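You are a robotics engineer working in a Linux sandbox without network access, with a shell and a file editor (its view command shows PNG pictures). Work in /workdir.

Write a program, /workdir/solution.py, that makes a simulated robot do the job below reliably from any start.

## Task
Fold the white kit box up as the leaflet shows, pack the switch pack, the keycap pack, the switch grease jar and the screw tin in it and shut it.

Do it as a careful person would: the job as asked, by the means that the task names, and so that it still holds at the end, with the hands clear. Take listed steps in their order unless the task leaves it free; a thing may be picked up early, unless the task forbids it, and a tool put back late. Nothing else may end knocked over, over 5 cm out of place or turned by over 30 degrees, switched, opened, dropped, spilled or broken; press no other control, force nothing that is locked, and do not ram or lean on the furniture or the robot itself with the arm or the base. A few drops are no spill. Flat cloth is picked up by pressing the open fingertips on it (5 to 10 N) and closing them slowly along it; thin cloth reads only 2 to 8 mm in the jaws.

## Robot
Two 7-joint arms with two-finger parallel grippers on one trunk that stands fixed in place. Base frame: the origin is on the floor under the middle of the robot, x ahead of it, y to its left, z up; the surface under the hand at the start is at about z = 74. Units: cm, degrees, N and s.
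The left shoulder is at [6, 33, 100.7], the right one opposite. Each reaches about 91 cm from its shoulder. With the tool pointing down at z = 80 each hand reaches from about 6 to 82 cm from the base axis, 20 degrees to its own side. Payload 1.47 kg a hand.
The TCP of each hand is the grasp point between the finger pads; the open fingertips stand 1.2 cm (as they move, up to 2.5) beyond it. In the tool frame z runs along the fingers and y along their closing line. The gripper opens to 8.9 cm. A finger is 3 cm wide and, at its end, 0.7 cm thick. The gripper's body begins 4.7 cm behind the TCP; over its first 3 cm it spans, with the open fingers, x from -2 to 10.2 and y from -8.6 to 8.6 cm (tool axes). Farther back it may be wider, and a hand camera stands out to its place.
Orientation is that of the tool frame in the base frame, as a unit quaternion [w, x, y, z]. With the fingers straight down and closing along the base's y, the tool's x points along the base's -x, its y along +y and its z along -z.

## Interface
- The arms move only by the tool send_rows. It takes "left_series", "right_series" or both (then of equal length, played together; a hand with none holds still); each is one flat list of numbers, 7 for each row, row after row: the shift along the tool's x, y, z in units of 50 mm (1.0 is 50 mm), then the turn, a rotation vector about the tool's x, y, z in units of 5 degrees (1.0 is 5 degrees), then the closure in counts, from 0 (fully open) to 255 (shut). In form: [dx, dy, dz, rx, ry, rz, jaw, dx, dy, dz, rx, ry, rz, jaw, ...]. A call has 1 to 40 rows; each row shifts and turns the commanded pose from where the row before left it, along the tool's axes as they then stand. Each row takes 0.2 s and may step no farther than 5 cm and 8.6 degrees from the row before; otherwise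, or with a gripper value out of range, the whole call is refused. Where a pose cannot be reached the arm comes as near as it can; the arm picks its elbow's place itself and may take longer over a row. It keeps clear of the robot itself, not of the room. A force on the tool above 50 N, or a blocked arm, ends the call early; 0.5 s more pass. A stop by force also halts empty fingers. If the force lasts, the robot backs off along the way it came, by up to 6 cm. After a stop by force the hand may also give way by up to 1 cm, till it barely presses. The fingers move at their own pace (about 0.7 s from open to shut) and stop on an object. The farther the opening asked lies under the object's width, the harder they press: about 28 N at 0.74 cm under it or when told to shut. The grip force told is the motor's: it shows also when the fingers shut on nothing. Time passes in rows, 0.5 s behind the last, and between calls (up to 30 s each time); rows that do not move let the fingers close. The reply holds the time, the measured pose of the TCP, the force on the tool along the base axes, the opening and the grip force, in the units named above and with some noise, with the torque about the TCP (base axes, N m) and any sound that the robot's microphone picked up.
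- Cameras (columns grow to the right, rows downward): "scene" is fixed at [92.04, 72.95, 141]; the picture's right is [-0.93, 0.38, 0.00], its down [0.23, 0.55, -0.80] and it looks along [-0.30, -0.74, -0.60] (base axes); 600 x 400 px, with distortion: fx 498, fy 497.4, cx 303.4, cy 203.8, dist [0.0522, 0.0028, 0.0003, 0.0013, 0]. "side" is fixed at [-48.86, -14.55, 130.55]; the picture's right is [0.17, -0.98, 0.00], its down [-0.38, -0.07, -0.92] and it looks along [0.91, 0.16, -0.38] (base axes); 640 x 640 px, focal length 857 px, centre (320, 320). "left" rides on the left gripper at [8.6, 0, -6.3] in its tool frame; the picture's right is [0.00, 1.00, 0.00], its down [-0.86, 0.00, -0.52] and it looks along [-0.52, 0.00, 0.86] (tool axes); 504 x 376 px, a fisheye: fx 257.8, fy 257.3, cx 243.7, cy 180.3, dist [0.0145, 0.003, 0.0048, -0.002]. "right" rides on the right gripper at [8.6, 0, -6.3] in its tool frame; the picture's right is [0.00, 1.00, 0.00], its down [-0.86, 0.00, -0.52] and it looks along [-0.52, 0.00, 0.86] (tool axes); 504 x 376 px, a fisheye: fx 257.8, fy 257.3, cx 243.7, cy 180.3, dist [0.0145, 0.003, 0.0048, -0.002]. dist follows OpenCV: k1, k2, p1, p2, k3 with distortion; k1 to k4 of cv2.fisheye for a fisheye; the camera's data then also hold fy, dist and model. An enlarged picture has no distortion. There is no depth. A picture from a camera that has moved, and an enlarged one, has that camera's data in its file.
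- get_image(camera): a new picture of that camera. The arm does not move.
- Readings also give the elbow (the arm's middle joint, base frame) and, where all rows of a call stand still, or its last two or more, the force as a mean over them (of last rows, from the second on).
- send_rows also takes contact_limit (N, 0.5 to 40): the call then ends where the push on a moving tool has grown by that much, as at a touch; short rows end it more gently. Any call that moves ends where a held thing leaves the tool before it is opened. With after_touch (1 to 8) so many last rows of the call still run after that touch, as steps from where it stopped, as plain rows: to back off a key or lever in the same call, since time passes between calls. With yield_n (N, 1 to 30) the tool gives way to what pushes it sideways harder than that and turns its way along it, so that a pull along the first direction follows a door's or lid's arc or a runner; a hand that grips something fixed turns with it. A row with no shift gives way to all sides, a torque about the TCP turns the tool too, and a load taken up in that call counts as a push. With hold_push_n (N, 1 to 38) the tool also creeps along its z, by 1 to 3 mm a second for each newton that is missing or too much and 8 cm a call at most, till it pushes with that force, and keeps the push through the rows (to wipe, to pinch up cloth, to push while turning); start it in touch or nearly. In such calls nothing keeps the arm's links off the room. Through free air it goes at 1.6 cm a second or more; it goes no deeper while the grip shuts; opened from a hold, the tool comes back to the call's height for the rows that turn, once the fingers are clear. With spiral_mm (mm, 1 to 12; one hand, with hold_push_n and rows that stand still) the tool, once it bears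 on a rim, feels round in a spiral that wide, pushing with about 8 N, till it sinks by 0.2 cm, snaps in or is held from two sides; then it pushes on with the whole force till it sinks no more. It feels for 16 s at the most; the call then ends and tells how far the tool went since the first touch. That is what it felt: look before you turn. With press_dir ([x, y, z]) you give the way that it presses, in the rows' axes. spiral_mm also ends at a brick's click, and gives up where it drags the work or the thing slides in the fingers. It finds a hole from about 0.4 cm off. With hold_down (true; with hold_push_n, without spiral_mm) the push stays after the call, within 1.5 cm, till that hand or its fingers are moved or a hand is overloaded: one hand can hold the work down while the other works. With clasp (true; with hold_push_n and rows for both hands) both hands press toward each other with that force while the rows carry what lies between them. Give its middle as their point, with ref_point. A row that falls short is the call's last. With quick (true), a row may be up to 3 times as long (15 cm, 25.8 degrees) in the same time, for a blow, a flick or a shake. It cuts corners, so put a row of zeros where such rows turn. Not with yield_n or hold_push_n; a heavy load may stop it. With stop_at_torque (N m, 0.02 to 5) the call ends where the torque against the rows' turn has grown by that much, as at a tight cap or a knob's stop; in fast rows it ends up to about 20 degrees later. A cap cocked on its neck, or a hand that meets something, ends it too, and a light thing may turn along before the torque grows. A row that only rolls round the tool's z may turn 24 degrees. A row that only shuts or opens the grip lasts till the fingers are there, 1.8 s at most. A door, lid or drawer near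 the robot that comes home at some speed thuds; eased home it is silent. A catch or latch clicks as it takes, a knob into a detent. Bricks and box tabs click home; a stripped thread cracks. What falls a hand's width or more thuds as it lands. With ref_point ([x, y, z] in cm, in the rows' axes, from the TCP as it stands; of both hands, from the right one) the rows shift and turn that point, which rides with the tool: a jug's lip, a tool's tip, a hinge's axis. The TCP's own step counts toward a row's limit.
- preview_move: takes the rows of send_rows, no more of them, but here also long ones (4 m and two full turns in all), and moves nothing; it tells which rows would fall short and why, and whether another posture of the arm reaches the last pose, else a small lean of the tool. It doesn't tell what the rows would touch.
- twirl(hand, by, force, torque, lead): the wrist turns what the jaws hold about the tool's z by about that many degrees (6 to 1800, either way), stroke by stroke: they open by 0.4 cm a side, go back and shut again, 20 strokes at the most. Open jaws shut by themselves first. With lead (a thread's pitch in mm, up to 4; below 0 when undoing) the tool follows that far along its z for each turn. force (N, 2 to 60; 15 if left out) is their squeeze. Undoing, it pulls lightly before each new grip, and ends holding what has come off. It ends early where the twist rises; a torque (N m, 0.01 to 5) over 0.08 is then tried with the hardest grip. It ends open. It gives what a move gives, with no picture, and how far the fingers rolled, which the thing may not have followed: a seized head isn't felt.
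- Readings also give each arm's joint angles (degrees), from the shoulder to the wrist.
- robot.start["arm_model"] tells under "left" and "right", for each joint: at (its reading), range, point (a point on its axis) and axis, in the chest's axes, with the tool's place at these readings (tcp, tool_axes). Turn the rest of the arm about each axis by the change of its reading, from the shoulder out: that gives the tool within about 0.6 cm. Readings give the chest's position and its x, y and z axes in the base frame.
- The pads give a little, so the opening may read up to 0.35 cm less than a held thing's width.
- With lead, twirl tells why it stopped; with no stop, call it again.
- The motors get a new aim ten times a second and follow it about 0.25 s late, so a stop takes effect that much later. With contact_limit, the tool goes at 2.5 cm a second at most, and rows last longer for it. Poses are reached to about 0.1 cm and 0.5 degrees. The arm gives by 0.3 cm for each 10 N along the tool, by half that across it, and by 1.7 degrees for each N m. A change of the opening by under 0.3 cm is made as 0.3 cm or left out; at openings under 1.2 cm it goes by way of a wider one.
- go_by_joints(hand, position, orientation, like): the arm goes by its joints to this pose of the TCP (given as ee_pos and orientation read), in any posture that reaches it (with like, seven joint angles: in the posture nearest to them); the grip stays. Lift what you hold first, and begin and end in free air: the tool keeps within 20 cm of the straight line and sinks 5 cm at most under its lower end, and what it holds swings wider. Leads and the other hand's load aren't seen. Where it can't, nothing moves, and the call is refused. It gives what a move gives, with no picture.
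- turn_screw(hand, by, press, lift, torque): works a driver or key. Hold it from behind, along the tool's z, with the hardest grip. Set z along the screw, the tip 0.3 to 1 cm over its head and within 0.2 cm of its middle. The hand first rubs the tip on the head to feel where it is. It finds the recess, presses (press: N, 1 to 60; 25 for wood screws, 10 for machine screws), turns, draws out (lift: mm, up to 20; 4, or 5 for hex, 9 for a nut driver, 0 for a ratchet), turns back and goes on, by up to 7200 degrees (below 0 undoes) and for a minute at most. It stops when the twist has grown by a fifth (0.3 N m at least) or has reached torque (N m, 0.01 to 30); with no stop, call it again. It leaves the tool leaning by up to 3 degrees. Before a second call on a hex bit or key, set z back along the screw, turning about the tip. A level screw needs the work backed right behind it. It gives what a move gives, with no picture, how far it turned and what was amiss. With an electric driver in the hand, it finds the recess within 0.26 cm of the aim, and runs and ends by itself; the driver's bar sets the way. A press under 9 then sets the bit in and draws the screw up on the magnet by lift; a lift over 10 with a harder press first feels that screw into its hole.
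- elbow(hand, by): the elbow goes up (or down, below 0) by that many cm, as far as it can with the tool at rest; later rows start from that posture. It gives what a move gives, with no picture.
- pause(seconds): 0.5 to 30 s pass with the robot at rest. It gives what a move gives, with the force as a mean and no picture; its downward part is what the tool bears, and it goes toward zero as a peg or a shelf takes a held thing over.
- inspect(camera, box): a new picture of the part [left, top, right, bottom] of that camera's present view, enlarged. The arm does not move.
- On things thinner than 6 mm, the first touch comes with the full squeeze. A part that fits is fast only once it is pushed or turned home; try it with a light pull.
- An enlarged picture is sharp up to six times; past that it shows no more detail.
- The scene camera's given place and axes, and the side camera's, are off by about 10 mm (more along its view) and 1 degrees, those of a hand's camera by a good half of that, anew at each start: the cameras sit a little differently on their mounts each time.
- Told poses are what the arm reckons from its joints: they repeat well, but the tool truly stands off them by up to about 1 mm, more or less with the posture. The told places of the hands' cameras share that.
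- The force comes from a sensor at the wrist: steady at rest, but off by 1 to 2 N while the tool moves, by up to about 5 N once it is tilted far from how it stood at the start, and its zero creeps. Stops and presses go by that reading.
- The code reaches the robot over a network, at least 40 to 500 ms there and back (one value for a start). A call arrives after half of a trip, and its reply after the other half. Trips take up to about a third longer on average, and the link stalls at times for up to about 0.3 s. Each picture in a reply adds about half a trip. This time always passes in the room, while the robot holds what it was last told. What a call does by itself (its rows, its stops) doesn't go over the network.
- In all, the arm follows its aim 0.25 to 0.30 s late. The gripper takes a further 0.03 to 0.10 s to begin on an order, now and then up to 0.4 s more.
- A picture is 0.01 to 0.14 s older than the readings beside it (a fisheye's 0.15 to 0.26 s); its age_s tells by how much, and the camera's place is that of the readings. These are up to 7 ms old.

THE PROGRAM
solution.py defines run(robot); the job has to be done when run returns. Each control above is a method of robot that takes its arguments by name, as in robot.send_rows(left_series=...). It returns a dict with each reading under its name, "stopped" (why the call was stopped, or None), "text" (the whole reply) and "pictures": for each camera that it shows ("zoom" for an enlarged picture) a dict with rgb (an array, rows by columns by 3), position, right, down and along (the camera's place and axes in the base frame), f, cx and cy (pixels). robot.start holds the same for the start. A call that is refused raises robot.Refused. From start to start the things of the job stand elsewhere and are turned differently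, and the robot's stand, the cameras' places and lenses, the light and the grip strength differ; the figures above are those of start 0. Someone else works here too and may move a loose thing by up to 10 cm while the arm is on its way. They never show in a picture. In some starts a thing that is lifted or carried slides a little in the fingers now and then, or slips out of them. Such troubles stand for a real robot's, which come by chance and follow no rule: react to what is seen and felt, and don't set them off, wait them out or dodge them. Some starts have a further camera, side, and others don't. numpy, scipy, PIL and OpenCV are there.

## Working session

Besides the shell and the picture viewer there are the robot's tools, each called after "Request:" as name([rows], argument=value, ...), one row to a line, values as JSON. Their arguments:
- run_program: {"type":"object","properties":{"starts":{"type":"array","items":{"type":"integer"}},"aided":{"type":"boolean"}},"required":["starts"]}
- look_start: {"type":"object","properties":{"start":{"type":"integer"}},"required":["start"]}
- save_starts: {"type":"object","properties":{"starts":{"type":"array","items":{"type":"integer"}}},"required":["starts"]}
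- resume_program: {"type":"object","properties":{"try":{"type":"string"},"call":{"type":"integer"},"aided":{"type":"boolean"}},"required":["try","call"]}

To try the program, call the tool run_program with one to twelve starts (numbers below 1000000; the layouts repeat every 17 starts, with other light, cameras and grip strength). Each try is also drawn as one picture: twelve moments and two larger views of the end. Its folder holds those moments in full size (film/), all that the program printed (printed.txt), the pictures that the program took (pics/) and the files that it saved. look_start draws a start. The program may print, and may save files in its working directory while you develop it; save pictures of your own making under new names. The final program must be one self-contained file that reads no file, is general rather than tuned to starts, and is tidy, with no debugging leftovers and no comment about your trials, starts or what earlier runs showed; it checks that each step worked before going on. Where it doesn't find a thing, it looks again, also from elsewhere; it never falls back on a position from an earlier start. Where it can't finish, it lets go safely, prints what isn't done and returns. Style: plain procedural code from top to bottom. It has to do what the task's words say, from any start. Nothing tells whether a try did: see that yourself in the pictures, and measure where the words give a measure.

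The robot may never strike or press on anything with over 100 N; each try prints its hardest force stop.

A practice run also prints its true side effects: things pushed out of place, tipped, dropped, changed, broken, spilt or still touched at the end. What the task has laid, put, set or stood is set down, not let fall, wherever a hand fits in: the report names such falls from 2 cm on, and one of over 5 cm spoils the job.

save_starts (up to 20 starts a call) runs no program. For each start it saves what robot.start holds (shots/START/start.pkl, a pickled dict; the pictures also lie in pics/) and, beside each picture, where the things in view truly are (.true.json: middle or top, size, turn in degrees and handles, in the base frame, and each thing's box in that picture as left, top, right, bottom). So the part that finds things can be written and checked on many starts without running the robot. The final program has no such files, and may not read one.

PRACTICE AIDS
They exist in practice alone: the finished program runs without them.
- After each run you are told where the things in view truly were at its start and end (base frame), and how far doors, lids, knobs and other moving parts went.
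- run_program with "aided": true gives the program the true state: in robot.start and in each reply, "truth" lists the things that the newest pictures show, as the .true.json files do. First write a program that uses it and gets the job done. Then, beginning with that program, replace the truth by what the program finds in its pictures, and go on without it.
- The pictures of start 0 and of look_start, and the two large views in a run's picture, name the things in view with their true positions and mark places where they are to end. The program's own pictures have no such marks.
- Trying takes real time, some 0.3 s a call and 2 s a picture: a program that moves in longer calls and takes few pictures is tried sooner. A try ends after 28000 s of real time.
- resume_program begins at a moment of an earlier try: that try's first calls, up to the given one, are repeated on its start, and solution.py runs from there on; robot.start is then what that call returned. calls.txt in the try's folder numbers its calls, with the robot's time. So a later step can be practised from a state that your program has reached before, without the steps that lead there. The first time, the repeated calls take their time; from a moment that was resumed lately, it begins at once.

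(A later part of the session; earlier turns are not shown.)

```bash
cd /workdir; cat dev/lib.py; cat dev/mk.sh
```

```text
import numpy as np, json, cv2, time
from PIL import Image
from scipy.spatial.transform import Rotation as Rot
np.set_printoptions(precision=2,suppress=True,linewidth=200)
_log=open('log.txt','w')
import builtins
def print(*a): builtins.print(*a,file=_log); _log.flush()
class S: pass
G=S()
MODEL={'left': {'at': [50.99, -15.2, -24.07, 120.41, -6.44, 73.65, -150.36], 'range': [[-175.0, 175.0], [-116.0, 118.0], [-175.0, 175.0], [-3.0, 181.0], [-175.0, 175.0], [-95.0, 178.0], [-175.0, 175.0]], 'point': [[6.0, 33.0, 0.0], [6.0, 33.0, 0.0], [1.17, 38.97, 28.28], [5.74, 36.72, 29.53], [36.66, 20.23, 27.26], [36.66, 20.23, 27.26], [43.27, 16.49, 17.56]], 'axis': [[0.0, 0.0, -1.0], [0.7771, 0.6294, 0.0], [0.165, -0.2037, -0.965], [0.4619, 0.8805, -0.1069], [-0.8351, 0.4723, 0.282], [0.4925, 0.8703, 0.0007], [0.0001, -0.0009, 1.0]], 'slides': [False, False, False, False, False, False, False], 'tcp': [43.27, 16.51, 2.58], 'tool_axes': [[-1.0, -0.0024, 0.0001], [-0.0024, 1.0, 0.0009], [-0.0001, 0.0009, -1.0]]}, 'right': {'at': [66.04, -22.32, -38.94, 127.28, -14.62, 71.03, -145.87], 'range': [[-175.0, 175.0], [-116.0, 118.0], [-175.0, 175.0], [-3.0, 181.0], [-175.0, 175.0], [-95.0, 178.0], [-175.0, 175.0]], 'point': [[6.0, -33.0, 0.0], [6.0, -33.0, 0.0], [1.48, -43.17, 27.1], [6.03, -41.06, 28.66], [35.96, -23.14, 24.6], [35.96, -23.14, 24.6], [42.25, -18.88, 14.9]], 'axis': [[0.0, 0.0, 1.0], [-0.9138, 0.4061, 0.0], [-0.1542, -0.3471, 0.9251], [-0.4747, 0.8472, 0.2387], [0.7829, 0.5303, -0.3253], [-0.5609, 0.8279, 0.0], [-0.0002, -0.0002, -1.0]], 'slides': [False, False, False, False, False, False, False], 'tcp': [42.25, -18.89, -0.08], 'tool_axes': [[-1.0, 0.0003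, 0.0002], [0.0003, 1.0, -0.0002], [-0.0002, -0.0002, -1.0]]}}
def unit(v):
    v=np.array(v,float); return v/np.linalg.norm(v)
def meas(h):
    q=G.r[h+'_orientation']; return np.array(G.r[h+'_ee_pos'],float), Rot.from_quat([q[1],q[2],q[3],q[0]]).as_matrix()
def init(robot,jaw=None):
    G.robot=robot; G.r=robot.start; G.cmd={h:meas(h) for h in ('left','right')}; G.n=0
    G.jaw={h:(0 if G.r[h+'_grip_width']>8.7 else 255) for h in ('left','right')}
    if jaw: G.jaw.update(jaw)
    G.T={}; tr(G.r); G.model=robot.start.get('arm_model') or MODEL
def tr(r):
    for t in r.get('truth',[]) or []: G.T[t['name'].replace('white kit box ','')]=t
def setbox(c=None,yaw=None):
    b=G.T.get('white kit box')
    G.c=np.array([*(c if c is not None else b['centre'])[:2],74.0]); a=np.radians(yaw if yaw is not None else b['yaw'])
    G.B=np.array([[np.cos(a),-np.sin(a),0],[np.sin(a),np.cos(a),0],[0,0,1]])
def angles(r=None,short=False):
    r=r or G.r
    return ' '.join(f"{''.join(w[0] for w in t['name'][14:].split())}={t['now']:.0f}" for t in r.get('truth',[]) if 'now' in t and (not short or abs(t['now'])>.5))
def ori(z,x):
    z=unit(z); x=np.array(x,float); x=unit(x-z*(x@z)); return np.stack([x,np.cross(z,x),z],1)
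def bp(p,z,x,off=(0,0,2.43)):
    "box-frame pose: tool point off at p, fingers along z, camera toward x"
    R=G.B@ori(z,x); return G.c+G.B@np.array(p,float)-R@np.array(off,float),R
def tip(h,off=(0,0,2.43)):
    p,R=meas(h); return G.B.T@(p+R@np.array(off,float)-G.c)
def force(h): return G.B.T@np.array(G.r[h+'_ft_force'])
def rows_for(h,poses,step,dstep):
    p,R=G.cmd[h]; out=[]; jaw=G.jaw[h]
    for w in poses:
        p2,R2=w[0],w[1]; j=w[2] if len(w)>2 else jaw
        rv=Rot.from_matrix(R.T@R2).as_rotvec()
        n=max(1,int(np.ceil(np.linalg.norm(p2-p)/step-1e-6)),int(np.ceil(np.degrees(np.linalg.norm(rv))/dstep-1e-6)))
        for k in range(1,n+1): out.append((p+(p2-p)*k/n,R@Rot.from_rotvec(rv*k/n).as_matrix(),j))
        p,R,jaw=p2,R2,j
    return out
def go(left=None,right=None,step=4.0,dstep=8.0,carry=False,**kw):
    P={h:rows_for(h,v if isinstance(v,list) else [v],step,dstep) for h,v in (('left',left),('right',right)) if v is not None}
    n=max(len(v) for v in P.values())
    for v in P.values(): v+= [v[-1]]*(n-len(v))
    a=0
    while a<n:
        args={}; P0={}
        for h,v in P.items():
            p,R=G.cmd[h]; s=[]; P0[h]=[(p,R,0)]+v[a:a+40]
            for p2,R2,j in v[a:a+40]:
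                s+=[*(R.T@(p2-p)/5),*(np.degrees(Rot.from_matrix(R.T@R2).as_rotvec())/5),j]; p,R=p2,R2; G.jaw[h]=j
            G.cmd[h]=(p,R); args[h+'_series']=[float(x) for x in s]
        G.r=G.robot.send_rows(**args,**kw); tr(G.r); why=G.r['stopped'] or ''
        extra=[l for l in G.r['text'].split('\n') if not l.startswith(('time_s','left_','right_','chest','left joints','right joints','stops so far'))]
        extra=[e for e in extra if 'as much as was asked' not in e and 'hardest press of' not in e]
        if extra: print('   >>',[e[:130] for e in extra])
        if why or 'hold_push_n' in kw or 'yield_n' in kw or 'out of reach' in G.r['text']:
            for h in P:
                G.cmd[h]=meas(h)
                if 'on the row' in why:
                    m=G.cmd[h][0]; best=None
                    for (p1,R1,_),(p2,R2,_) in zip(P0[h],P0[h][1:]):
                        d=p2-p1; t=np.clip((m-p1)@d/(d@d+1e-9),0,1); e=np.linalg.norm(p1+t*d-m)
                        if best is None or e<best[0]: best=(e,p1+t*d,R1@Rot.from_rotvec(t*Rot.from_matrix(R1.T@R2).as_rotvec()).as_matrix())
                    G.cmd[h]=best[1:]
        if 'left the tool' in why and not carry:
            a+=int(why.split('row ')[1].split()[0])-1
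            h=list(P)[0]; rest=rows_for(h,[P[h][a]],step,dstep); P[h][a:a+1]=rest; n=len(P[h]); continue
        if why: break
        a+=40
    return G.r
def jaw(h,j,n=1):
    return go(**{h:[(*G.cmd[h],j)]*n})
def joints(h,pose,like=None):
    q=Rot.from_matrix(pose[1]).as_quat(); kw={} if like is None else dict(like=list(like))
    G.r=G.robot.go_by_joints(hand=h,position=[float(x) for x in pose[0]],orientation=[float(x) for x in (q[3],q[0],q[1],q[2])],**kw); G.cmd[h]=pose
def snap(cam,name=None,at=None,size=None):
    if at is None: r=G.robot.get_image(camera=cam); p=r['pictures'][cam]
    else:
        c=G.cams[cam]; d=G.c+G.B@np.array(at,float)-np.array(c['position']); z=d@np.array(c['along'])
        x=c['cx']+c['f']*(d@np.array(c['right']))/z; y=c['cy']+c['f']*(d@np.array(c['down']))/z; s=c['f']*size/2/z
        H,W=c['shape']; r=G.robot.inspect(camera=cam,box=[int(max(0,x-s)),int(max(0,y-s*H/W)),int(min(W,x+s)),int(min(H,y+s*H/W))]); p=r['pictures']['zoom']
    tr(r); G.n+=1
    im=p['rgb'].copy(); cv2.putText(im,f'{G.n} {name or ""}',(5,18),0,.6,(255,0,0),2)
    Image.fromarray(im).save(f's{G.n:02d}.png'); print('snap',G.n,name,angles(r)); return p
def st(h,tag=''):
    p,R=meas(h); print(tag,h,'tip',tip(h),'F',force(h),'w',G.r[h+'_grip_width'],angles(None,True))
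CAMS={0: {'scene': {'position': [92.04, 72.95, 141.0], 'right': [-0.9259, 0.3778, 0.0], 'down': [0.2262, 0.5545, -0.8009], 'along': [-0.3025, -0.7415, -0.5988], 'f': 498.0, 'cx': 303.4, 'cy': 203.8, 'shape': [400, 600]}, 'side': {'position': [-48.86, -14.55, 130.55], 'right': [0.1734, -0.9849, 0.0], 'down': [-0.3773, -0.0664, -0.9237], 'along': [0.9097, 0.1602, -0.3831], 'f': 856.7, 'cx': 320.0, 'cy': 320.0, 'shape': [640, 640]}}, 1: {'scene': {'position': [73.55, 65.93, 157.61], 'right': [-0.9989, 0.0474, 0.0], 'down': [0.0338, 0.7122, -0.7011], 'along': [-0.0332, -0.7003, -0.713], 'f': 539.4, 'cx': 303.4, 'cy': 203.8, 'shape': [400, 600]}, 'side': {'position': [-19.93, -7.65, 106.82], 'right': [0.0342, -0.9994, 0.0], 'down': [-0.2458, -0.0084, -0.9693], 'along': [0.9687, 0.0332, -0.246], 'f': 704.9, 'cx': 320.0, 'cy': 320.0, 'shape': [640, 640]}}, 7: {'scene': {'position': [80.98, 75.87, 140.42], 'right': [-0.9669, 0.2553, 0.0], 'down': [0.1445, 0.5472, -0.8244], 'along': [-0.2105, -0.7971, -0.566], 'f': 539.4, 'cx': 303.4, 'cy': 203.8, 'shape': [400, 600]}, 'side': {'position': [108.36, 153.15, 141.48], 'right': [-0.9521, 0.3059, 0.0], 'down': [0.0957, 0.2979, -0.9498], 'along': [-0.2906, -0.9043, -0.3129], 'f': 879.2, 'cx': 320.0, 'cy': 320.0, 'shape': [640, 640]}}, 10: {'scene': {'position': [86.95, 111.95, 150.37], 'right': [-0.9858, 0.1679, 0.0], 'down': [0.0816, 0.4794, -0.8738], 'along': [-0.1467, -0.8614, -0.4863], 'f': 539.4, 'cx': 303.4, 'cy': 203.8, 'shape': [400, 600]}, 'side': {'position': [-13.68, 13.27, 126.57], 'right': [-0.0563, -0.9984, 0.0], 'down': [-0.4863, 0.0274, -0.8734], 'along': [0.872, -0.0492, -0.487], 'f': 641.2, 'cx': 320.0, 'cy': 320.0, 'shape': [640, 640]}}, 13: {'scene': {'position': [11.05, -39.19, 160.68], 'right': [0.7989, -0.6015, 0.0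], 'down': [-0.505, -0.6707, -0.5433], 'along': [0.3268, 0.434, -0.8395], 'f': 485.3, 'cx': 303.4, 'cy': 203.8, 'shape': [400, 600]}, 'side': {'position': [11.7, 75.97, 125.17], 'right': [-0.8834, -0.4685, 0.0], 'down': [-0.2089, 0.394, -0.8951], 'along': [0.4194, -0.7907, -0.446], 'f': 758.8, 'cx': 320.0, 'cy': 320.0, 'shape': [640, 640]}}}
G.cams=CAMS[7]
def rotm(a,t):
    K=np.array([[0,-a[2],a[1]],[a[2],0,-a[0]],[-a[1],a[0],0]]); return np.eye(3)+np.sin(t)*K+(1-np.cos(t))*K@K
def fk(h,q):
    m=G.model[h]; R=np.eye(3); t=np.zeros(3); P=[];A=[]
    for i in range(7):
        a=unit(m['axis'][i]); p=np.array(m['point'][i]); P.append(R@p+t); A.append(R@a)
        Ri=rotm(a,np.radians(q[i]-m['at'][i])); t=t+R@(p-Ri@p); R=R@Ri
    o=np.array([0,0,100.7])
    return R@np.array(m['tcp'])+t+o, R@np.array(m['tool_axes']).T, np.array(P)+o, np.array(A)
def ik(h,pose,q,n=60):
    q=np.array(q,float)
    for k in range(n):
        p,R,P,A=fk(h,q); e=np.r_[pose[0]-p,20*Rot.from_matrix(pose[1]@R.T).as_rotvec()]
        if np.linalg.norm(e)<.02: break
        J=np.vstack([np.cross(A,p-P).T,20*A.T]); dq=np.degrees(J.T@np.linalg.solve(J@J.T+4*np.eye(6),e))
        q+=dq*min(1,12/np.abs(dq).max())
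    return q,np.linalg.norm(e)
def path(h,pose):
    "poses to pose, rolling the way that keeps the last joint in range"
    p,R=G.cmd[h]; q=np.array(G.r[h+'_joint angles'],float)
    sw=Rot.align_vectors([pose[1][:,2]],[R[:,2]])[0].as_rotvec(); R1=Rot.from_rotvec(sw).as_matrix()@R
    roll=Rot.from_matrix(R1.T@pose[1]).as_rotvec()[2]
    best=None
    for r in (roll,roll-np.sign(roll)*2*np.pi):
        n=int(max(2,abs(r)/.13,np.linalg.norm(pose[0]-p)/4,np.linalg.norm(sw)/.1)*1.15)+1
        W=[(p+(pose[0]-p)*k/n,Rot.from_rotvec(sw*k/n).as_matrix()@R@rotm((0,0,1),r*k/n)) for k in range(1,n+1)]
        qq=q
        for w in W[::3]+[W[-1]]: qq,e=ik(h,w,qq,8)
        if best is None or abs(qq[6])<best[0]: best=(abs(qq[6]),W)
        if abs(qq[6])<160: break
    return best[1]
def travel(left=None,right=None):
    r=go(**{h:path(h,v) for h,v in (('left',left),('right',right)) if v is not None},step=4.9,dstep=8.5)
    return r
def sync(h):
    go(**{h:[G.cmd[h]]*2}); want=G.cmd[h]; G.cmd[h]=meas(h); go(**{h:[want]*2})
def press(h,d=.3,**kw):
    p,R=G.cmd[h]; go(**{h:(p-[0,0,6],R)},step=.4,contact_limit=2.5); go(**{h:(G.cmd[h][0]-[0,0,d],R)})
def shift(h,d,**kw):
    return go(**{h:(G.cmd[h][0]+G.B@np.array(d,float),G.cmd[h][1])},**kw)
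def tipz(w): return 1.2+np.sqrt(5.5**2-(3.5465-(8.89-w)/2)**2)-4.2039
def sd(a): return np.sin(np.radians(a))
def cd(a): return np.cos(np.radians(a))
def bx():
    b=G.T['white kit box']; return G.B.T@(np.array(b['centre'])-G.c), b['yaw']
def give(h):
    p,R,P,A=fk(h,G.r[h+'_joint angles']); J=np.cross(A,p-P).T
    return J@J.T/80000+.0175*np.eye(3)
def hold(h,n):
    d=-unit(give(h)@UP); R=G.cmd[h][1]
    go(**{h:[G.cmd[h]]*5},hold_push_n=float(n*-d[2]),hold_down=True,press_dir=[float(x) for x in R.T@d])
UP=np.array([0,0,1.])
def counts(w): return int(np.clip(round((8.89-w)/8.89*255),0,255))
def truebox():
    "box frame from the truth"
    G.r=G.robot.get_image(camera='side'); tr(G.r); r=G.r
    T={t['name'].replace('white kit box ',''):t for t in r['truth']}
    ax=[np.array(t['pivot'][:2]) for n,t in T.items() if n in('right side','left side')]
    b=T['white kit box']; yaw=b['yaw']
    if len(ax)==2:
        d=np.array(T['right side']['pivot'])-np.array(T['left side']['pivot']); yaw=np.degrees(np.arctan2(d[1],d[0]))
    setbox(b['centre'],yaw); G.r=G.robot.pause(seconds=.5); print('box',b['centre'],round(yaw,1),angles(r,True))
def lean(d,deg):
    d=unit([*d,0][:3]); return -d*sd(deg)-UP*cd(deg)
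def rebase(h):
    G.cmd[h]=meas(h)
def up(h,d=2):
    rebase(h); shift(h,(0,0,d),step=1); rebase(h)
def settle(h):
    want=G.cmd[h]; rebase(h); e=np.linalg.norm(want[0]-G.cmd[h][0])
    if e>.3: print('   settle',h,round(e,2))
    if e>.03: go(**{h:[want]})
def hover(h,pose,z=12):
    p,R=G.cmd[h]; zt=74+z
    if p[2]<zt: go(**{h:(np.array([p[0],p[1],zt]),R)})
    travel(**{h:(np.array([*pose[0][:2],max(zt,pose[0][2])]),pose[1])}); go(**{h:[pose,pose]},step=3); settle(h)
def holdat(h,at,d,deg,cam,w=0,n=25):
    if G.jaw[h]!=counts(w): jaw(h,counts(w))
    hover(h,bp((*at,2.2),lean(d,deg),cam,(0,0,tipz(w)))); press(h,.1); hold(h,n); st(h,'hold')
def prise(h,H,e,L,cam,push=14,top=62,w=5,tl=5):
    H=np.array([*H,0.]); e=np.array([*e,0.]); z=lean(e,tl); off=(0,w/2*np.sign(ori(z,cam)[:,1]@e),tipz(w))
    def P(r,k): return bp(H+e*r+UP*k,z,cam,off)
    def s(tag): print('  ',tag,'pad',tip(h,off),'F',force(h),angles(None,True))
    if G.jaw[h]!=counts(w): jaw(h,counts(w))
    hover(h,P(L+.8,1)); go(**{h:P(L+.8,-.25)},step=.3,contact_limit=2); h0=tip(h,off)[2]+.02
    go(**{h:[P(L+.8,h0),P(L-push/16,h0),P(L-push/16,h0)]},step=.3); s('in')
    Le=(tip(h,off)-H)@e
    k=L-push/16-Le
    for a0,a1 in ((0,20),(20,top)):
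        go(**{h:[P((Le+k)*cd(b),h0+(Le+k/3)*sd(b)+min(.1,b/60)) for b in np.arange(a0+3,a1+1,3)]},step=.4); s(a1)
    go(**{h:P(L+1.2,L*sd(top)+.8)},step=1.5); s('off')
def overfold(h,H,e,r,cam,a0,a1,tl=25,back=70):
    H=np.array([*H,0.]); e=np.array([*e,0.]); z=lean(e,tl); off=(0,0,2.43-.55)
    def Q(a,r=r): return bp(H+UP*.15+r*(e*cd(a)+UP*sd(a))+(.75-.15)*(e*sd(a)-UP*cd(a)),z,cam,off)
    p0=bp(H+e*(r+3.2)+UP*.95,z,cam,off)
    go(**{h:[(*bp(H+e*(r+3.2)+UP*5,z,cam,off),255),p0]},step=1.5)
    go(**{h:[Q(a,r+max(0,50-a)/25) for a in np.arange(a0,a1,5)]+[Q(a1)]*2},step=.6); st(h,'over')
    go(**{h:[Q(a) for a in np.arange(a1,back,-8)]+[bp(H+e*(r+.5)+UP*7,z,cam,off)]},step=1.5); st(h,'back')
def ear(h,s,f,a1=135,r=4.0,tl=8,zt=.8):
    z=lean((s,0),tl); cam=(s,0,0); H=np.array([s*10.15,f*5.83,0])
    def Q(a,extra=0):
        d=np.array([-s*sd(a),f*cd(a),0]); n=np.array([s*cd(a),f*sd(a),0])
        c=np.array([s*1.2*np.clip((90-a)/25,-1,1),f*1.0,0])
        return bp(H+r*d+n*(.15+extra)+c+UP*zt,z,cam)
    hover(h,Q(0,2.2),10)
    for a0,a2 in ((0,45),(45,90),(90,a1)):
        go(**{h:[Q(a) for a in np.arange(a0,a2,7)]+[Q(a2)]*2},step=.8); st(h,f'ear{a2}')
    go(**{h:[Q(a) for a in np.arange(a1,60,-10)]},step=1.5); shift(h,(0,0,8),step=2); st(h,'off')
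def mark(name):
    G.robot.pause(seconds=.5); print('MARK',name,G.r['time_s'],dict(c=G.c[:2].round(2).tolist(),yaw=round(float(np.degrees(np.arctan2(G.B[1,0],G.B[0,0]))),2),jaw=G.jaw))
def crease(h,H,e,L,cam,top,push=9,Fn=3.3,roll=(0,0,0),back=75,first=52):
    H=np.array([*H,0.]); e=np.array([*e,0.]); z=unit(-UP-np.array(roll)); R=ori(z,cam)
    off=(-1.5*np.sign(R[:,0]@e),0,2.43)
    def P(r,k,F=np.zeros(3)):
        p,R=bp(H+e*r+UP*k,z,cam,off); return p-C@G.B@F,R
    def s(tag): print('  ',tag,'pad',tip(h,off),'F',force(h),angles(None,True))
    D=lambda a:e*cd(a)+UP*sd(a); N=lambda a:e*sd(a)-UP*cd(a)
    if G.jaw[h]!=255: jaw(h,255)
    C=np.zeros((3,3)); hover(h,P(L+.45,.9)); C=give(h)
    go(**{h:P(L+.45,-.7)},step=.25,contact_limit=3); h0=tip(h,off)[2]; rebase(h)
    go(**{h:[P(L+.45,h0-.03,3*UP)]*2}); h0=tip(h,off)[2]; s('press')
    go(**{h:[P(L-.05,h0,3*e+3*UP)]+[P(L-.1,h0,push*e+3*UP)]*2},step=.2); s('in')
    H=H+e*((tip(h,off)-H)@e-L+.1)
    go(**{h:[P((L-.1)*cd(a)+.1*sd(a),h0+(L-.1)*sd(a)+.1*(1-cd(a)),push*D(a)+Fn*min(1,a/15)*N(a)) for a in np.arange(0,first+1,4)]},step=.5); s(first)
    if force(h)@D(first)<3: print('FAILED'); go(**{h:P(L+1,L+2)}); return False
    go(**{h:[P(L*cd(first)+1,L*sd(first)-.3),P(L+.6,L*sd(22)),P(L+.6,.4)]},step=1); s('down')
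    drop=L*sd(22)-.4; r=L*sd(62)-drop
    def over(a):
        q=min(L-.9,r+(a-90)/40); return P(q*cd(a)+.15*sd(a),.15+q*sd(a)-.15*cd(a),N(a)*Fn*L/q)
    go(**{h:[P(L*cd(a)+.15*sd(a),L*sd(a)-drop,e*Fn*1.6) for a in range(22,63,5)]+[over(a) for a in np.arange(90,top,5)]+[over(top)]*2},step=.6); s(top)
    go(**{h:[over(a) for a in np.arange(top,90,-10)]+[P(L*cd(back)+1,r),P(L*cd(back)+1,L+2)]},step=1.5); s('off')
    return True
def carrybox(goal,yaw,ang=72):
    h='right'; z=lean((1,0),90-ang); cam=(0,-1,0)
    P=lambda r: bp((10.15+r*cd(ang),0,.15+r*sd(ang)),z,cam)
    jaw(h,counts(4)); hover(h,P(7),8); go(right=P(2.4),step=1.5); jaw(h,255); st(h,'grip')
    setbox(goal,yaw); go(right=[P(2.4)]*2,step=.8,dstep=2,carry=True); st(h,'moved')
    jaw(h,counts(4)); go(right=P(10),step=2)
def goalpose(corner,yaw,lat=16.5,dep=10):
    U=np.array([cd(yaw),sd(yaw)]); V=np.array([-U[1],U[0]]); return np.array(corner)-lat*U+dep*V,yaw
def park(h,s):
    up(h); go(**{h:bp((14*s,0,18),lean((s,0),10),(s,0,0))})
def qs(): print('q',G.r['left_joint angles'],G.r['right_joint angles'])
def frontwall(u=-2.0,A1=80,w0=4.6,snaps=(150,180,181,215,270),stop=0):
    h='left'; e=np.array([0,-1.,0]); cam=(-1,0,0); O=np.array([u,-6.16,.15]); C=give(h)
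    sy=np.sign(ori(-UP,cam)[:,1]@-e)
    def P(p,lam,y,zb=0,w=0,F=np.zeros(3)):
        q,R=bp(p,lean(e,lam),cam,(0,sy*(w/2+y),tipz(w)-zb)); return q-C@G.B@F,R,counts(w)
    D=lambda a:e*cd(a)+UP*sd(a); N=lambda a:e*sd(a)-UP*cd(a)
    def s(tag):
        print('  ',tag,'tip',tip(h),'F',force(h),'w',G.r[h+'_grip_width'],angles(None,True))
        if tag in snaps: snap('scene',str(tag),(0,-3,4),26)
    def chain(A,a,r):
        c=np.interp(a-A,[0,20,65,180],[0,10,13,90]); return O+4.78*D(A)+.69*D(a-c)+r*D(a)+.15*N(a)
    hover(h,P(O+e*11.2+UP*-.3,40,.65,.8)[:2],8); C=give(h)
    go(left=[P(O+10.05*D(a)+.15*N(a),40,.65,.8,F=2*D(a)+2.5*N(a)*min(1,a/10)) for a in range(0,51,5)],step=1); s(50)
    lam=lambda a: np.interp(a,[60,100,140,170,200],[40,16,-8,-8,0])
    def Q(a):
        F=np.interp(a,[60,100,130],[2.5,1.5,0])*N(a)+UP*np.interp(a,[60,100,120,180],[1,5,8,6.5])
        return P(chain(min(A1,a-19),a,np.interp(a,[60,80],[3.8,3.6])),lam(a),np.interp(a,[100,180],[.6,.3]),np.interp(a,[100,180],[.2,0]),F=F)
    for a0,a1 in ((65,100),(105,125),(130,150),(155,180)):
        go(left=[Q(a) for a in range(a0,a1+1,5)],step=1); s(a1)
    if stop==180: return
    go(left=[P(chain(A1,180,3.6-.3*w/w0),lam(180),.3,0,w,F=UP*6.5) for w in np.linspace(.9,w0,9)]+[P(chain(A1,180,3.3),lam(180),.3,0,w0,F=UP*6.5)]*2,step=1); s(181)
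    def T(a):
        A=np.interp(a,[195,225],[A1,90]); p=chain(A,a,3.6); out=(O+4.78*D(A))[1]-.15-np.interp(a,[190,205],[.4,0])
        w=p[1]-out-np.interp(a,[180,200],[.3,0]); w=min(w,w0)
        return P(p,lam(a),np.interp(a,[180,200],[.3,0]),0,w,F=UP*np.interp(a,[180,230,260],[6.5,4,0]))
    for a0,a1 in ((185,200),(205,215),(220,240),(245,260)):
        go(left=[T(a) for a in range(a0,a1+1,5)],step=1); s(a1)
    p=P(np.array([u,-5.82,1.4]),0,0,0,0); go(left=[p]*4); s(270)
    jaw(h,counts(3)); s('open'); shift(h,(0,0,9),step=1.5); s('off')
def allang():
    G.robot.pause(seconds=.5); T={}
    for c in ('side','scene','left'):
        r=G.robot.get_image(camera=c)
        for t in r['truth']:
            if 'now' in t: T[''.join(w[0] for w in t['name'][14:].split())]=t['now']
    print('    all',T)
def walltop(u=-5,n=30):
    h='left'; hover(h,bp((u,-5.8,6.5),lean((0,-1),22),(0,-1,0),(-1.2,0,2.43)),14); press(h,.1); hold(h,n); st(h,'hold'); qs()
def lidlift(u=3,top=62):
    h='right'; cam=(-1,0,0); V=np.array([0,1.,0])
    def P(f):
        r=16.1-.15*min(1,f/15); t=f*.85
        z=lean((0,-1),t); return bp(np.array([u,6.15+r*cd(f),.15+r*sd(f)])-z*2.4,z,cam)
    jaw(h,counts(3)); hover(h,bp((u,22.4,6.5),-UP,cam),10); go(right=P(0),step=1.5); jaw(h,255); st(h,'pinch')
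    for a0,a1 in ((0,20),(20,40),(40,top)):
        go(right=[P(f) for f in np.arange(a0,a1+1,4)],step=1.2,carry=True); st(h,a1); print('    L',force('left'))
    snap('scene','lift',(0,8,6),40); qs()
    go(right=[P(f) for f in np.arange(top,23,-4)],step=1.5,carry=True); st(h,'down'); jaw(h,counts(3))
    p,R=G.cmd[h]; go(right=(p-R[:,2]*5,R)); st(h,'free')
def lidpush(pts,u=3):
    h='right'; cam=(0,1,0); off=(-1.5,0,2.43)
    def P(v,z,l): return bp((u,v,z),lean((0,1),l),cam,off)
    def s(tag): print('  ',tag,'pad',tip(h,off),'F',force(h),'L',force('left'),angles(None,True))
    for v,z,l in pts:
        go(right=[P(v,z,l)]*2,step=1,dstep=4); s((v,z))
        if G.r['stopped']: break
def ear2(h,s,f,a0=60,a1=170,r=4.0,tl=0,zt=1.2):
    z=lean((s,0),tl); cam=(s,0,0); H=np.array([s*10.15,f*5.83,0])
    def Q(a,extra=0):
        d=np.array([-s*sd(a),f*cd(a),0]); n=np.array([s*cd(a),f*sd(a),0])
        c=np.array([s*np.clip((90-a)/25,-1,1)*(1.2 if a<90 else 1.4),f*1.0,0])
        return bp(H+r*d+n*(.15+extra)+c+UP*zt,z,cam)
    hover(h,Q(a0,1),10)
    for b0,b1 in ((a0,135),(135,160),(160,a1)):
        go(**{h:[Q(a) for a in np.arange(b0,b1,7)]+[Q(b1)]*2},step=.8); st(h,f'ear{b1}')
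    go(**{h:[Q(a) for a in np.arange(a1,65,-10)]},step=1.5); shift(h,(0,0,8),step=2); st(h,'off')
def flatten(h,H,e,L,cam,M,top=178):
    H=np.array([*H,0.]); e=np.array([*e,0.]); z=-UP; R=ori(z,cam); off=(-1.5*np.sign(R[:,0]@e),0,2.43)
    N=lambda a:e*sd(a)-UP*cd(a)
    def P(r,k,F=np.zeros(3)):
        p,R=bp(H+e*r+UP*k,z,cam,off); return p-C@G.B@F,R
    C=np.zeros((3,3)); hover(h,P(1.6,2.6),8); C=give(h); q=L-.9
    def over(a): return P(q*cd(a)+.15*sd(a),.15+q*sd(a)-.15*cd(a),N(a)*M/q*np.interp(a,[85,180],[0,1]))
    for a0,a1 in ((90,160),(160,170),(170,top)):
        go(**{h:[over(a) for a in np.arange(a0,a1,5)]+[over(a1)]*2},step=.6); print('  ',a1,'pad',tip(h,off),'F',force(h),angles(None,True))
    go(**{h:[over(a) for a in np.arange(top,85,-10)]+[P(1.5,q),P(1.5,L+2)]},step=1.5); st(h,'off')
def winglift(top=92,cam=(0,1,0),t0=30,v=17.3):
    h='right'; U=np.array([1.,0,0]); O=np.array([0,6.15,.15])
    def P(b,back=0):
        Rb=rotm(U,np.radians(b)); z=Rb@lean((0,1),t0); p=O+Rb@(np.array([9.65,v,1.5])-O)
        return bp(p-z*back,z,Rb@np.array(cam,float))
    jaw(h,counts(3)); hover(h,P(0,5),10); go(right=P(0),step=1.5); jaw(h,255); st(h,'pinch'); qs()
    for a0,a1 in ((0,20),(20,45),(45,70),(70,top)):
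        go(right=[P(f) for f in np.arange(a0,a1,4)]+[P(a1)]*2,step=1.2,carry=True); st(h,a1); print('    L',force('left'))
    snap('scene','lift',(0,6,8),44); qs()
    go(right=[P(f) for f in np.arange(top,46,-4)]+[P(46)]*2,step=1.5,carry=True); st(h,'down'); jaw(h,counts(3))
    go(right=P(46,6)); st(h,'free')
def winglift(top=92,cam=(0,1,0),t0=30,v=17.3,w=98):
    h='right'; U=np.array([1.,0,0]); O=np.array([0,6.15,.15]); Rw=rotm((0,1,0),np.radians(90-w))
    def P(b,back=0):
        Rb=rotm(U,np.radians(b)); z=Rb@Rw@lean((0,1),t0); p=O+Rb@(np.array([9.71,v,.15])+Rw@UP*1.35-O)
        return bp(p-z*back,z,Rb@Rw@np.array(cam,float))
    jaw(h,counts(3)); hover(h,P(0,5),10); go(right=P(0),step=1.5); jaw(h,255); st(h,'pinch'); qs()
    for a0,a1 in ((0,70),(70,80),(80,top)):
        go(right=[P(f) for f in np.arange(a0,a1,4)]+[P(a1)]*2,step=1.2,carry=True); st(h,a1); print('    L',force('left'))
    snap('scene','lift',(0,6,8),44); qs()
    go(right=[P(f) for f in np.arange(top,46,-4)]+[P(46)]*2,step=1.5,carry=True); st(h,'down'); jaw(h,counts(3))
    go(right=P(46,6)); st(h,'free')
def lidpose(b,l,u=3,r=8.8):
    a=b+l; t=np.interp(a,[30,90,170],[12,20,0]); z=lean((0,1),t)
    H=np.array([u,6.15+4.83*cd(b),.15+4.83*sd(b)]); D=np.array([0,cd(a),sd(a)]); N=np.array([0,sd(a),-cd(a)])
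    if a<90-t: p=H+11.29*D+.15*N+z*(11.29-r)
    else: p=H+r*D+.15*N
    return bp(p,z,(0,1,0),(-1.5,0,2.43))
def lidto(pts):
    h='right'; go(right=[lidpose(*p) for p in pts]+[lidpose(*pts[-1])],step=1,dstep=4)
    print('  ',pts[-1],'pad',tip(h,(-1.5,0,2.43)),'F',force(h),'L',force('left'),angles(None,True))

def winglift(top=95,cam=(0,1,0),t0=28,v=17.3,w=98):
    h='right'; U=np.array([1.,0,0]); O=np.array([0,10.98,.15]); Rw=rotm((0,1,0),np.radians(90-w))
    def P(b,back=0):
        l=np.interp(b,[46,top],[0,-20]); Rb=rotm(U,np.radians(b+l)); z=Rb@Rw@lean((0,1),t0)
        p=np.array([0,6.15+4.75*cd(b),.15+4.75*sd(b)])+Rb@(np.array([9.71,v,.15])+Rw@UP*1.35-O)
        return bp(p-z*back,z,Rb@Rw@np.array(cam,float))
    jaw(h,counts(3)); hover(h,P(0,5),10); go(right=P(0),step=1.5); jaw(h,255); st(h,'pinch'); qs()
    for a0,a1 in ((0,70),(70,85),(85,top)):
        go(right=[P(f) for f in np.arange(a0,a1,4)]+[P(a1)]*2,step=1.2,carry=True); st(h,a1); print('    L',force('left'))
    snap('scene','lift',(0,6,8),44); qs()
    go(right=[P(f) for f in np.arange(top,46,-4)]+[P(46)]*2,step=1.5,carry=True); st(h,'down'); jaw(h,counts(3))
    go(right=P(46,6)); st(h,'free')
def roof(b,a,t=None,w=8.89,f=None,back=3.0,s=2.6,u=4.5,side=0):
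    D=lambda a:np.array([0,cd(a),sd(a)]); N=lambda a:np.array([0,sd(a),-cd(a)])
    ridge=np.array([u,6.15,.15])+4.83*D(b)+11.29*D(a); p=ridge-back*D(a)+.15*N(a)
    if f is not None:
        d=p-(ridge+s*D(a+f)+.15*N(a+f)); w=np.linalg.norm(d); t=-np.degrees(np.arctan2(d[2],d[1]))
    z=lean((0,1),t)
    if a<90-t: p=ridge+.15*N(a)+z*back
    sy=np.sign(ori(z,(1,0,0))[1,1])
    return (*bp(p,z,(1,0,0),(0,sy*w/2,tipz(w))),counts(w))
def roofto(P,tag):
    h='right'; go(right=P+P[-1:],step=1,dstep=4,carry=True)
    print('  ',tag,'F',force(h),'w',G.r[h+'_grip_width'],'L',force('left'),angles(None,True),G.r['right_joint angles'])
#!/bin/bash
cat /workdir/dev/lib.py - > /workdir/solution.py
```

```bash
cd /workdir; L=$(wc -l < dev/lib.py); for r in 032 048; do echo "=== $r"; awk '/^def run/{p=1} p' runs/${r}_start7/solution.py; done; echo; cat /tmp/d.py; echo; cat dev/v.py; cat dev/mont.py; cat dev/lay.py
```

```text
=== 032
def run(robot):
    init(robot,dict(left=255,right=255)); setbox((40.0,-10.5),-135.7)
    h='left'; e=np.array([0,-1.,0]); cam=(-1,0,0); sy=np.sign(ori(-UP,cam)[:,1]@-e); C=give(h)
    def s(tag):
        print('  ',tag,'tip',tip(h),'F',force(h),'w',G.r[h+'_grip_width'],G.r[h+'_gripper_force'],'R',force('right'),[t['now'] for n in ('front wall','wall top','inner wall') for t in G.r['truth'] if t['name'][14:]==n])
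    G.cmd[h]=bp((-2,-5.82,1.4),-UP,cam); z0=tip(h)[2]
    def P(tw,f=0,w=None):
        w=G.r[h+'_grip_width']; p,R=bp((-2,-6.31,z0),lean((1,0),tw),cam,(0,-sy*w/2,2.43)); return p-C@UP*f,R
    go(left=[P(0)]*2); s('level')
    for k in range(3):
        for tw in (8,-8): go(left=[P(tw,-2)]*2,dstep=4); s(tw)
    go(left=[P(0)]*2); s('level')
    for f in (10,20,30,36,42,46):
        go(left=[P(0,f)]*3); s(f)
        if 'click' in G.r['text']: break
    go(left=[P(0)]*2); s('level')
    jaw(h,counts(3)); s('open'); shift(h,(0,0,9),step=1.5); s('off')
=== 048
def run(robot):
    init(robot,dict(left=255,right=169)); setbox((40.0,-10.55),-135.7)
    h='left'; hover(h,bp((-7,-5.75,6.5),lean((-.6,-1),30),(0,-1,0),(-1.5,0,2.43)),14); press(h,.1); hold(h,18); st(h,'hold'); qs()
    jaw('right',0); p=roof(33,33,25,back=1.5); hover('right',(p[0]+G.B@[0,1.5,0],p[1]),19); qs(); snap('scene','start',(0,10,8),44)
    roofto([roof(b,b,25,back=1.5) for b in range(33,63,4)],61)
    roofto([roof(b,a,t,back=k) for b,a,t,k in ((66,68,24,1.7),(73,77,22,1.9),(81,87,20,2.2),(87,96,20,2.5),(90,105,20,2.8),(90,115,20,3),(90,125,20,3),(90,135,20,3))],135); snap('scene','135',(0,0,8),34)
    roofto([roof(90,135,20,w) for w in np.linspace(8.89,4.8,8)]+[roof(90,135,f=72)],'roof'); snap('scene','roof',(0,0,8),34); allang()
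    roofto([roof(b,a,f=f) for b,a,f in ((88,140,78),(86,145,83),(84,149,87),(82,153,90))],153); snap('scene','153',(0,-2,6),28); allang()
    roofto([roof(b,a,f=f) for b,a,f in ((80,157,93),(79,160,95),(79,163,95))],163); snap('scene','163',(0,-2,6),28); allang(); mark('in')
    roofto([roof(82,165,-15,4.2),roof(84,167,0,4.5),roof(86,170,10,4.5)],170); snap('scene','170',(0,-2,6),28); allang()
    go(right=[roof(88,a,10,4.5) for a in range(172,186,2)],step=.4,contact_limit=10); st('right','shut'); allang(); mark('home')
    up('right',2); allang(); up('right',6); up('left',8); snap('scene','free',(0,0,6),36); allang(); robot.pause(seconds=10); allang()


def run(robot):
    wake(robot); T={t['name']:t for t in robot.start['truth']}
    b=T['white kit box']; S.box=np.array([*b['centre'][:2],b['yaw']])
    import json; out=open('log.txt','w')
    def pic(h,tag):
        move(h,[S.aim[h]]); r=robot.get_image(camera=h); print(tag,h,S.reply['time_s'],S.reply[h+'_joint angles'],file=out)
        json.dump(r['truth'],open(f'truth_{tag}.json','w'))
    jaws('right',0); jaws('left',0)
    for k,(p,c) in enumerate((((-1,4,19),-U),((0,9,19),V),((7,6,17),U))):
        travel('right',pose(p,-UP,c),20); pic('right',f'r{k}')
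    travel('right',pose((22,8,18),-UP,U),20)
    for k,(p,c,l) in enumerate((((0,2,17),V,25),((-7,2,17),-U,15),((0,-2,17),-V,0))):
        g=pose(p,leaning(-V,l),c)
        if reaches('left',g): travel('left',g,20); pic('left',f'l{k}')
    jaws('left',OPEN)
    for n in ('switch pack','keycap pack','switch grease jar','screw tin'):
        if n not in T: continue
        d=np.array(T[n]['centre'])-shoulder('left'); w=(*T[n]['centre'][:2],np.degrees(np.arctan2(d[1],d[0])))
        for l in (20,25,30,35,40,45,50):
            a=leaning(-U,l); g=pose(UP*1-a*9,a,U,where=w)
            if reaches('left',g): travel('left',g,14); pic('left',n.replace(' ','_')); break

import sys,json,glob,pickle,time; sys.path.insert(0,'/workdir/dev')
for f in sorted(glob.glob('/workdir/src/[0-9]_*.py')): exec(open(f).read())
np.set_printoptions(precision=2,suppress=True,linewidth=200)
def load(f):
    p=json.load(open(f[:-4]+'.json')); p['rgb']=cv2.imread(f)[...,::-1].copy(); p['hand']=f.split('_')[-1][:-4]; return p
def reset():
    S.mount={'left':np.zeros(6),'right':np.zeros(6)}; S.outline=blank_outline(); S.box=np.zeros(3)
def draw(p):
    im=cv2.resize(p['rgb'][...,::-1],None,fx=1.5,fy=1.5)
    rays,pts,ns=sightings(p,.4); m=misses(p,rays,pts,ns)
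    def px(d):
        r=np.hypot(d[:,0],d[:,1]); a=np.arctan2(r,d[:,2]); s=a*np.polyval([*p['dist'][::-1],1],a*a)/r
        return (np.c_[p['cx']+p['f']*d[:,0]*s,p['cy']+p['fy']*d[:,1]*s]+.5)*1.5
    o=np.vstack(list(S.outline.values())); pos,ax=eye(p)
    for q in px((placed(o[:,:3],S.box)-pos)@ax): cv2.circle(im,tuple(int(x) for x in q),1,(255,0,0),-1)
    for q,e in zip(px(rays),m): cv2.circle(im,tuple(int(x) for x in q),2,(0,255,0) if abs(e)<.15 else (0,0,255),-1)
    return im
def sheet(ims,cols=2):
    ims=ims+[ims[0]*0]*(-len(ims)%cols); cv2.imwrite('/workdir/dev/m.png',np.vstack([np.hstack(ims[k:k+cols]) for k in range(0,len(ims),cols)]))
import sys,glob,os
from PIL import Image
run=sorted(glob.glob('/workdir/runs/*'))[-1] if len(sys.argv)<2 or sys.argv[1]=='-' else glob.glob(f'/workdir/runs/{sys.argv[1]}*')[0]
fs=sorted(glob.glob(run+'/s[0-9]*.png'))
cols=int(sys.argv[2]) if len(sys.argv)>2 else 3
w=int(sys.argv[3]) if len(sys.argv)>3 else 500
if len(sys.argv)>4: fs=[fs[int(k)-1] for k in sys.argv[4].split(',')]
ims=[Image.open(f) for f in fs]; ims=[i.resize((w,int(i.height*w/i.width)),Image.LANCZOS) for i in ims]
rows=[ims[k:k+cols] for k in range(0,len(ims),cols)]
W=Image.new('RGB',(w*cols,sum(max(i.height for i in r) for r in rows) or 1)); y=0
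for r in rows:
    for k,i in enumerate(r): W.paste(i,(k*w,y))
    y+=max(i.height for i in r)
W.save('/workdir/dev/m.png'); print(run)
import json,numpy as np,glob
T=json.load(open('/workdir/dev/tables.json'))
def truth(s):
    D={}
    for f in glob.glob(f'/workdir/shots/{s}/pics/*.true.json'):
        j=json.load(open(f))
        for t in (j if isinstance(j,list) else j.get('things',j.get('truth',[]))): D[t['name']]=t
    return D
def frame(s):
    yaw,c=T[str(s)]; a=np.radians(yaw); U=np.array([np.cos(a),np.sin(a)]); V=np.array([-U[1],U[0]]); return np.array(c),U,V,yaw
def tc(s,p):
    c,U,V,_=frame(s); d=np.array(p[:2])-c; return np.array([-d@U,d@V])
```

```bash
cd /workdir; ls runs | tr '\n' ' '; ls shots; ls runs/049_start8 runs/049_start8/pics; cat runs/032_start7/log.txt | head -60; cat runs/048_start7/log.txt | head -60; nproc
```

```text
002_start0 003_start0 004_start0 005_start0 006_start0 007_start0 008_start0 009_start0 010_start0 011_start0 012_start0 013_start0 014_start0 015_start7 016_start7 017_start7 018_start7 019_start7 020_start7 021_start7 022_start7 023_start7 024_start7 025_start7 026_start7 027_start7 028_start7 029_start7 030_start7 031_start7 032_start7 033_start7 034_start7 035_start7 036_start7 037_start7 038_start7 039_start7 040_start7 041_start7 042_start7 043_start7 044_start1 044_start11 044_start13 044_start14 044_start15 044_start2 044_start6 044_start8 045_start7 046_start7 047_start7 048_start7 049_start15 049_start8 0
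1
10
11
12
13
14
15
16
2
3
4
5
6
7
8
9
runs/049_start8:
calls.txt
film
film.png
log.txt
pics
printed.txt
solution.py
truth_keycap_pack.json
truth_l0.json
truth_r0.json
truth_r1.json
truth_r2.json
truth_screw_tin.json
truth_switch_grease_jar.json
truth_switch_pack.json

runs/049_start8/pics:
000_left.json
000_left.png
000_right.json
000_right.png
000_scene.json
000_scene.png
000_side.json
000_side.png
007_right.json
007_right.png
011_right.json
011_right.png
016_right.json
016_right.png
023_left.json
023_left.png
029_left.json
029_left.png
034_left.json
034_left.png
039_left.json
039_left.png
043_left.json
043_left.png
   level tip [-1.96 -5.29  1.95] F [-0.5   0.49 -0.4 ] w 2.04 23.7 R [-0.61 -1.78 31.7 ] [88.7, 93.5, 66.9]
   8 tip [-1.97 -5.3   2.13] F [ 0.04 -3.54  3.1 ] w 2.0 23.0 R [-0.69 -1.56 31.4 ] [88.9, 91.8, 68.9]
   -8 tip [-1.93 -5.35  2.22] F [ 0.9  -3.95  5.9 ] w 1.88 19.9 R [-0.62 -1.63 31.3 ] [89.5, 85.9, 76.6]
   8 tip [-1.99 -5.39  2.31] F [-0.79 -4.82  7.5 ] w 1.8 28.3 R [-0.69 -1.56 31.3 ] [89.4, 83.4, 80.7]
   -8 tip [-1.95 -5.52  2.33] F [ 0.51 -6.64  8.7 ] w 1.44 24.3 R [-1.06  0.2  28.6 ] [90.3, 71.8, 98.9]
   8 tip [-1.98 -5.63  2.28] F [-0.74 -3.47  6.3 ] w 1.24 19.5 R [-1.06  0.2  28.7 ] [89.8, 70.0, 104.5]
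   -8 tip [-1.92 -5.78  2.14] F [ 1.24 -3.45  3.5 ] w 0.92 27.6 R [-0.85  0.13 28.9 ] [90.0, 71.4, 108.8]
   level tip [-1.96 -5.79  2.15] F [-1.22  1.47  3.3 ] w 0.92 28.1 R [-0.92  0.06 28.7 ] [89.9, 71.6, 108.5]
   10 tip [-1.95 -5.79  2.15] F [-1.31  2.81 10.1 ] w 0.92 27.8 R [-0.92  0.2  28.7 ] [89.9, 71.6, 108.5]
   20 tip [-1.96 -5.79  2.15] F [ 0.31  3.75 19.  ] w 0.92 28.1 R [-1.2  0.2 28.7] [89.9, 71.6, 108.5]
   30 tip [-1.95 -5.78  2.14] F [ 0.1   3.11 28.  ] w 0.96 28.0 R [-1.06  0.2  28.5 ] [89.8, 72.5, 107.7]
   36 tip [-1.95 -5.79  2.12] F [-0.1   2.62 31.6 ] w 0.96 27.9 R [-1.35  0.48 28.2 ] [89.8, 74.1, 106.2]
   >> ['heard: click, click']
   42 tip [-1.95 -5.76  2.05] F [-0.35  5.37 34.9 ] w 0.96 27.7 R [-1.21  0.34 28.4 ] [89.6, 80.3, 100.2]
   level tip [-1.95 -5.77  2.05] F [-0.79  1.05  1.9 ] w 0.96 27.7 R [-0.85 -0.01 28.9 ] [89.6, 80.6, 99.8]
   open tip [-1.93 -5.83  1.94] F [ 0.14  0.   -0.1 ] w 3.04 0.1 R [-0.78  0.06 28.9 ] [89.5, 80.4, 98.6]
   off tip [-1.93 -5.87 10.97] F [-0.21  0.21  0.  ] w 3.04 0.0 R [-0.71  0.13 28.9 ] [89.5, 80.4, 98.6]
hold left tip [-6.82 -7.17  4.66] F [-1.41 -0.16 17.7 ] w 0.0 lfe=90 wt=80 fw=90 iw=99 rlw=82 ls=89 lf=70 lbe=90 rbe=90 rfe=90
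q [105.1, 19.3, -62.8, 140.3, 90.0, 30.9, 104.3] [1.3, -32.4, 18.1, 160.6, -5.0, 36.4, 62.6]
q [105.1, 19.3, -62.8, 140.3, 90.0, 30.9, 104.3] [-9.5, 15.7, 10.9, 118.4, 16.8, 64.6, 127.4]
snap 1 start lfe=90 lf=70 l=-1 rlw=82 wt=80 fw=90 iw=99 ls=89 bw=37 rbe=90
   61 F [ 0.35  0.5  -0.4 ] w 8.88 L [-0.82 -2.27 17.9 ] lfe=90 lf=70 rlw=82 wt=80 l=2 fw=90 iw=98 ls=89 rbe=90 bw=57 [-6.3, 2.6, 13.7, 125.9, 20.6, 68.5, 132.6]
   135 F [0.19 1.63 2.6 ] w 8.88 L [-0.91 -0.36 17.2 ] lf=70 lfe=90 wt=80 l=42 rlw=82 fw=90 iw=98 llw=82 ls=89 rfe=90 [3.3, -10.1, 23.6, 143.1, 27.9, 55.7, 144.4]
snap 2 135 lfe=90 lf=70 wt=80 l=42 rlw=82 fw=90 iw=98 llw=82 ls=89 rfe=90
   roof F [0.06 1.2  0.8 ] w 4.56 L [-0.69 -1.42 18.1 ] lfe=90 lf=81 l=43 wt=80 rlw=83 fw=90 iw=98 llw=83 ls=89 rfe=90 [2.7, -11.9, 25.6, 144.0, 20.8, 52.1, 150.1]
snap 3 roof lfe=90 lf=81 l=43 wt=80 rlw=83 fw=90 iw=98 llw=83 ls=89 rfe=90
    all {'lfe': 89.6, 'lf': 80.9, 'l': 43.0, 'wt': 80.5, 'rlw': 83.4, 'fw': 89.5, 'iw': 98.5, 'llw': 83.4, 'ls': 88.7, 'rfe': 89.6}
   >> ['stopped in row 9 (right hand): the held thing left the tool; the commanded pose is now the measured one']
   153 F [-1.9  -0.52  1.8 ] w 4.28 L [-1.12 -0.58 17.7 ] lfe=90 lf=105 l=60 rlw=87 wt=80 fw=90 iw=98 llw=87 rfe=90 ls=89 [-18.0, -20.0, 63.0, 150.3, 5.4, 39.1, 175.4]
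snap 4 153 lfe=90 lf=105 l=60 rlw=87 wt=80 fw=90 iw=98 llw=87 rfe=90 ls=89
    all {'lfe': 89.6, 'lf': 104.4, 'l': 59.6, 'rlw': 86.6, 'wt': 80.5, 'fw': 89.5, 'iw': 98.5, 'llw': 86.6, 'rfe': 89.6, 'ls': 88.7}
   163 F [-1.9 -0.8  2.2] w 3.96 L [-0.7  -0.72 17.6 ] lfe=90 lf=110 wt=80 l=74 rfe=90 rlw=87 iw=98 fw=90 llw=87 rs=89 [-31.7, -35.6, 86.1, 150.1, 15.9, 37.9, 175.2]
snap 5 163 lfe=90 lf=110 wt=80 l=74 rfe=90 rlw=87 iw=98 fw=90 llw=87 rs=89
    all {'lfe': 89.6, 'lf': 110.0, 'wt': 80.5, 'l': 73.7, 'rfe': 89.6, 'rlw': 87.0, 'iw': 98.5, 'fw': 89.5, 'llw': 87.0, 'rs': 88.7}
MARK in 529.1 {'c': [40.0, -10.55], 'yaw': -135.7, 'jaw': {'left': 255, 'right': 140}}
   170 F [-0.44  0.98  1.5 ] w 4.48 L [-0.55 -1.14 17.4 ] lfe=90 lf=98 wt=80 l=78 rfe=90 rlw=87 iw=98 fw=90 llw=87 rs=89 [-29.5, -13.4, 63.3, 147.4, 31.1, 45.0, 145.1]
snap 6 170 lfe=90 lf=98 wt=80 l=78 rfe=90 rlw=87 iw=98 fw=90 llw=87 rs=89
    all {'lfe': 89.6, 'lf': 98.0, 'wt': 80.5, 'l': 78.5, 'rfe': 89.6, 'rlw': 87.2, 'iw': 98.5, 'fw': 89.5, 'llw': 87.2, 'rs': 88.7}
shut right tip [ 4.49 -4.13  5.  ] F [0.55 1.14 5.6 ] w 4.52 lfe=90 wt=80 rfe=90 l=93 iw=98 lf=87 fw=90 rlw=88 rs=90 ls=90
    all {'lfe': 89.6, 'wt': 80.5, 'rfe': 89.6, 'l': 92.9, 'iw': 98.5, 'lf': 87.4, 'fw': 89.5, 'rlw': 87.8, 'rs': 89.5, 'ls': 89.5}
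MARK home 539.6 {'c': [40.0, -10.55], 'yaw': -135.7, 'jaw': {'left': 255, 'right': 126}}
    all {'lfe': 89.6, 'wt': 80.5, 'rfe': 89.6, 'l': 92.6, 'lf': 87.1, 'iw': 98.5, 'fw': 89.5, 'rlw': 87.7, 'rs': 89.6, 'ls': 89.6}
snap 7 free wt=80 lfe=90 l=92 rfe=90 lf=87 iw=98 fw=90 rlw=88 llw=88 rs=90
    all {'wt': 80.5, 'lfe': 89.6, 'l': 92.5, 'rfe': 89.6, 'lf': 87.1, 'iw': 98.5, 'fw': 89.5, 'rlw': 87.7, 'llw': 87.7, 'rs': 89.5}
    all {'wt': 80.5, 'lfe': 89.6, 'l': 92.5, 'rfe': 89.6, 'lf': 87.1, 'iw': 98.5, 'fw': 89.5, 'rlw': 87.7, 'llw': 87.7, 'rs': 89.5}
2
```

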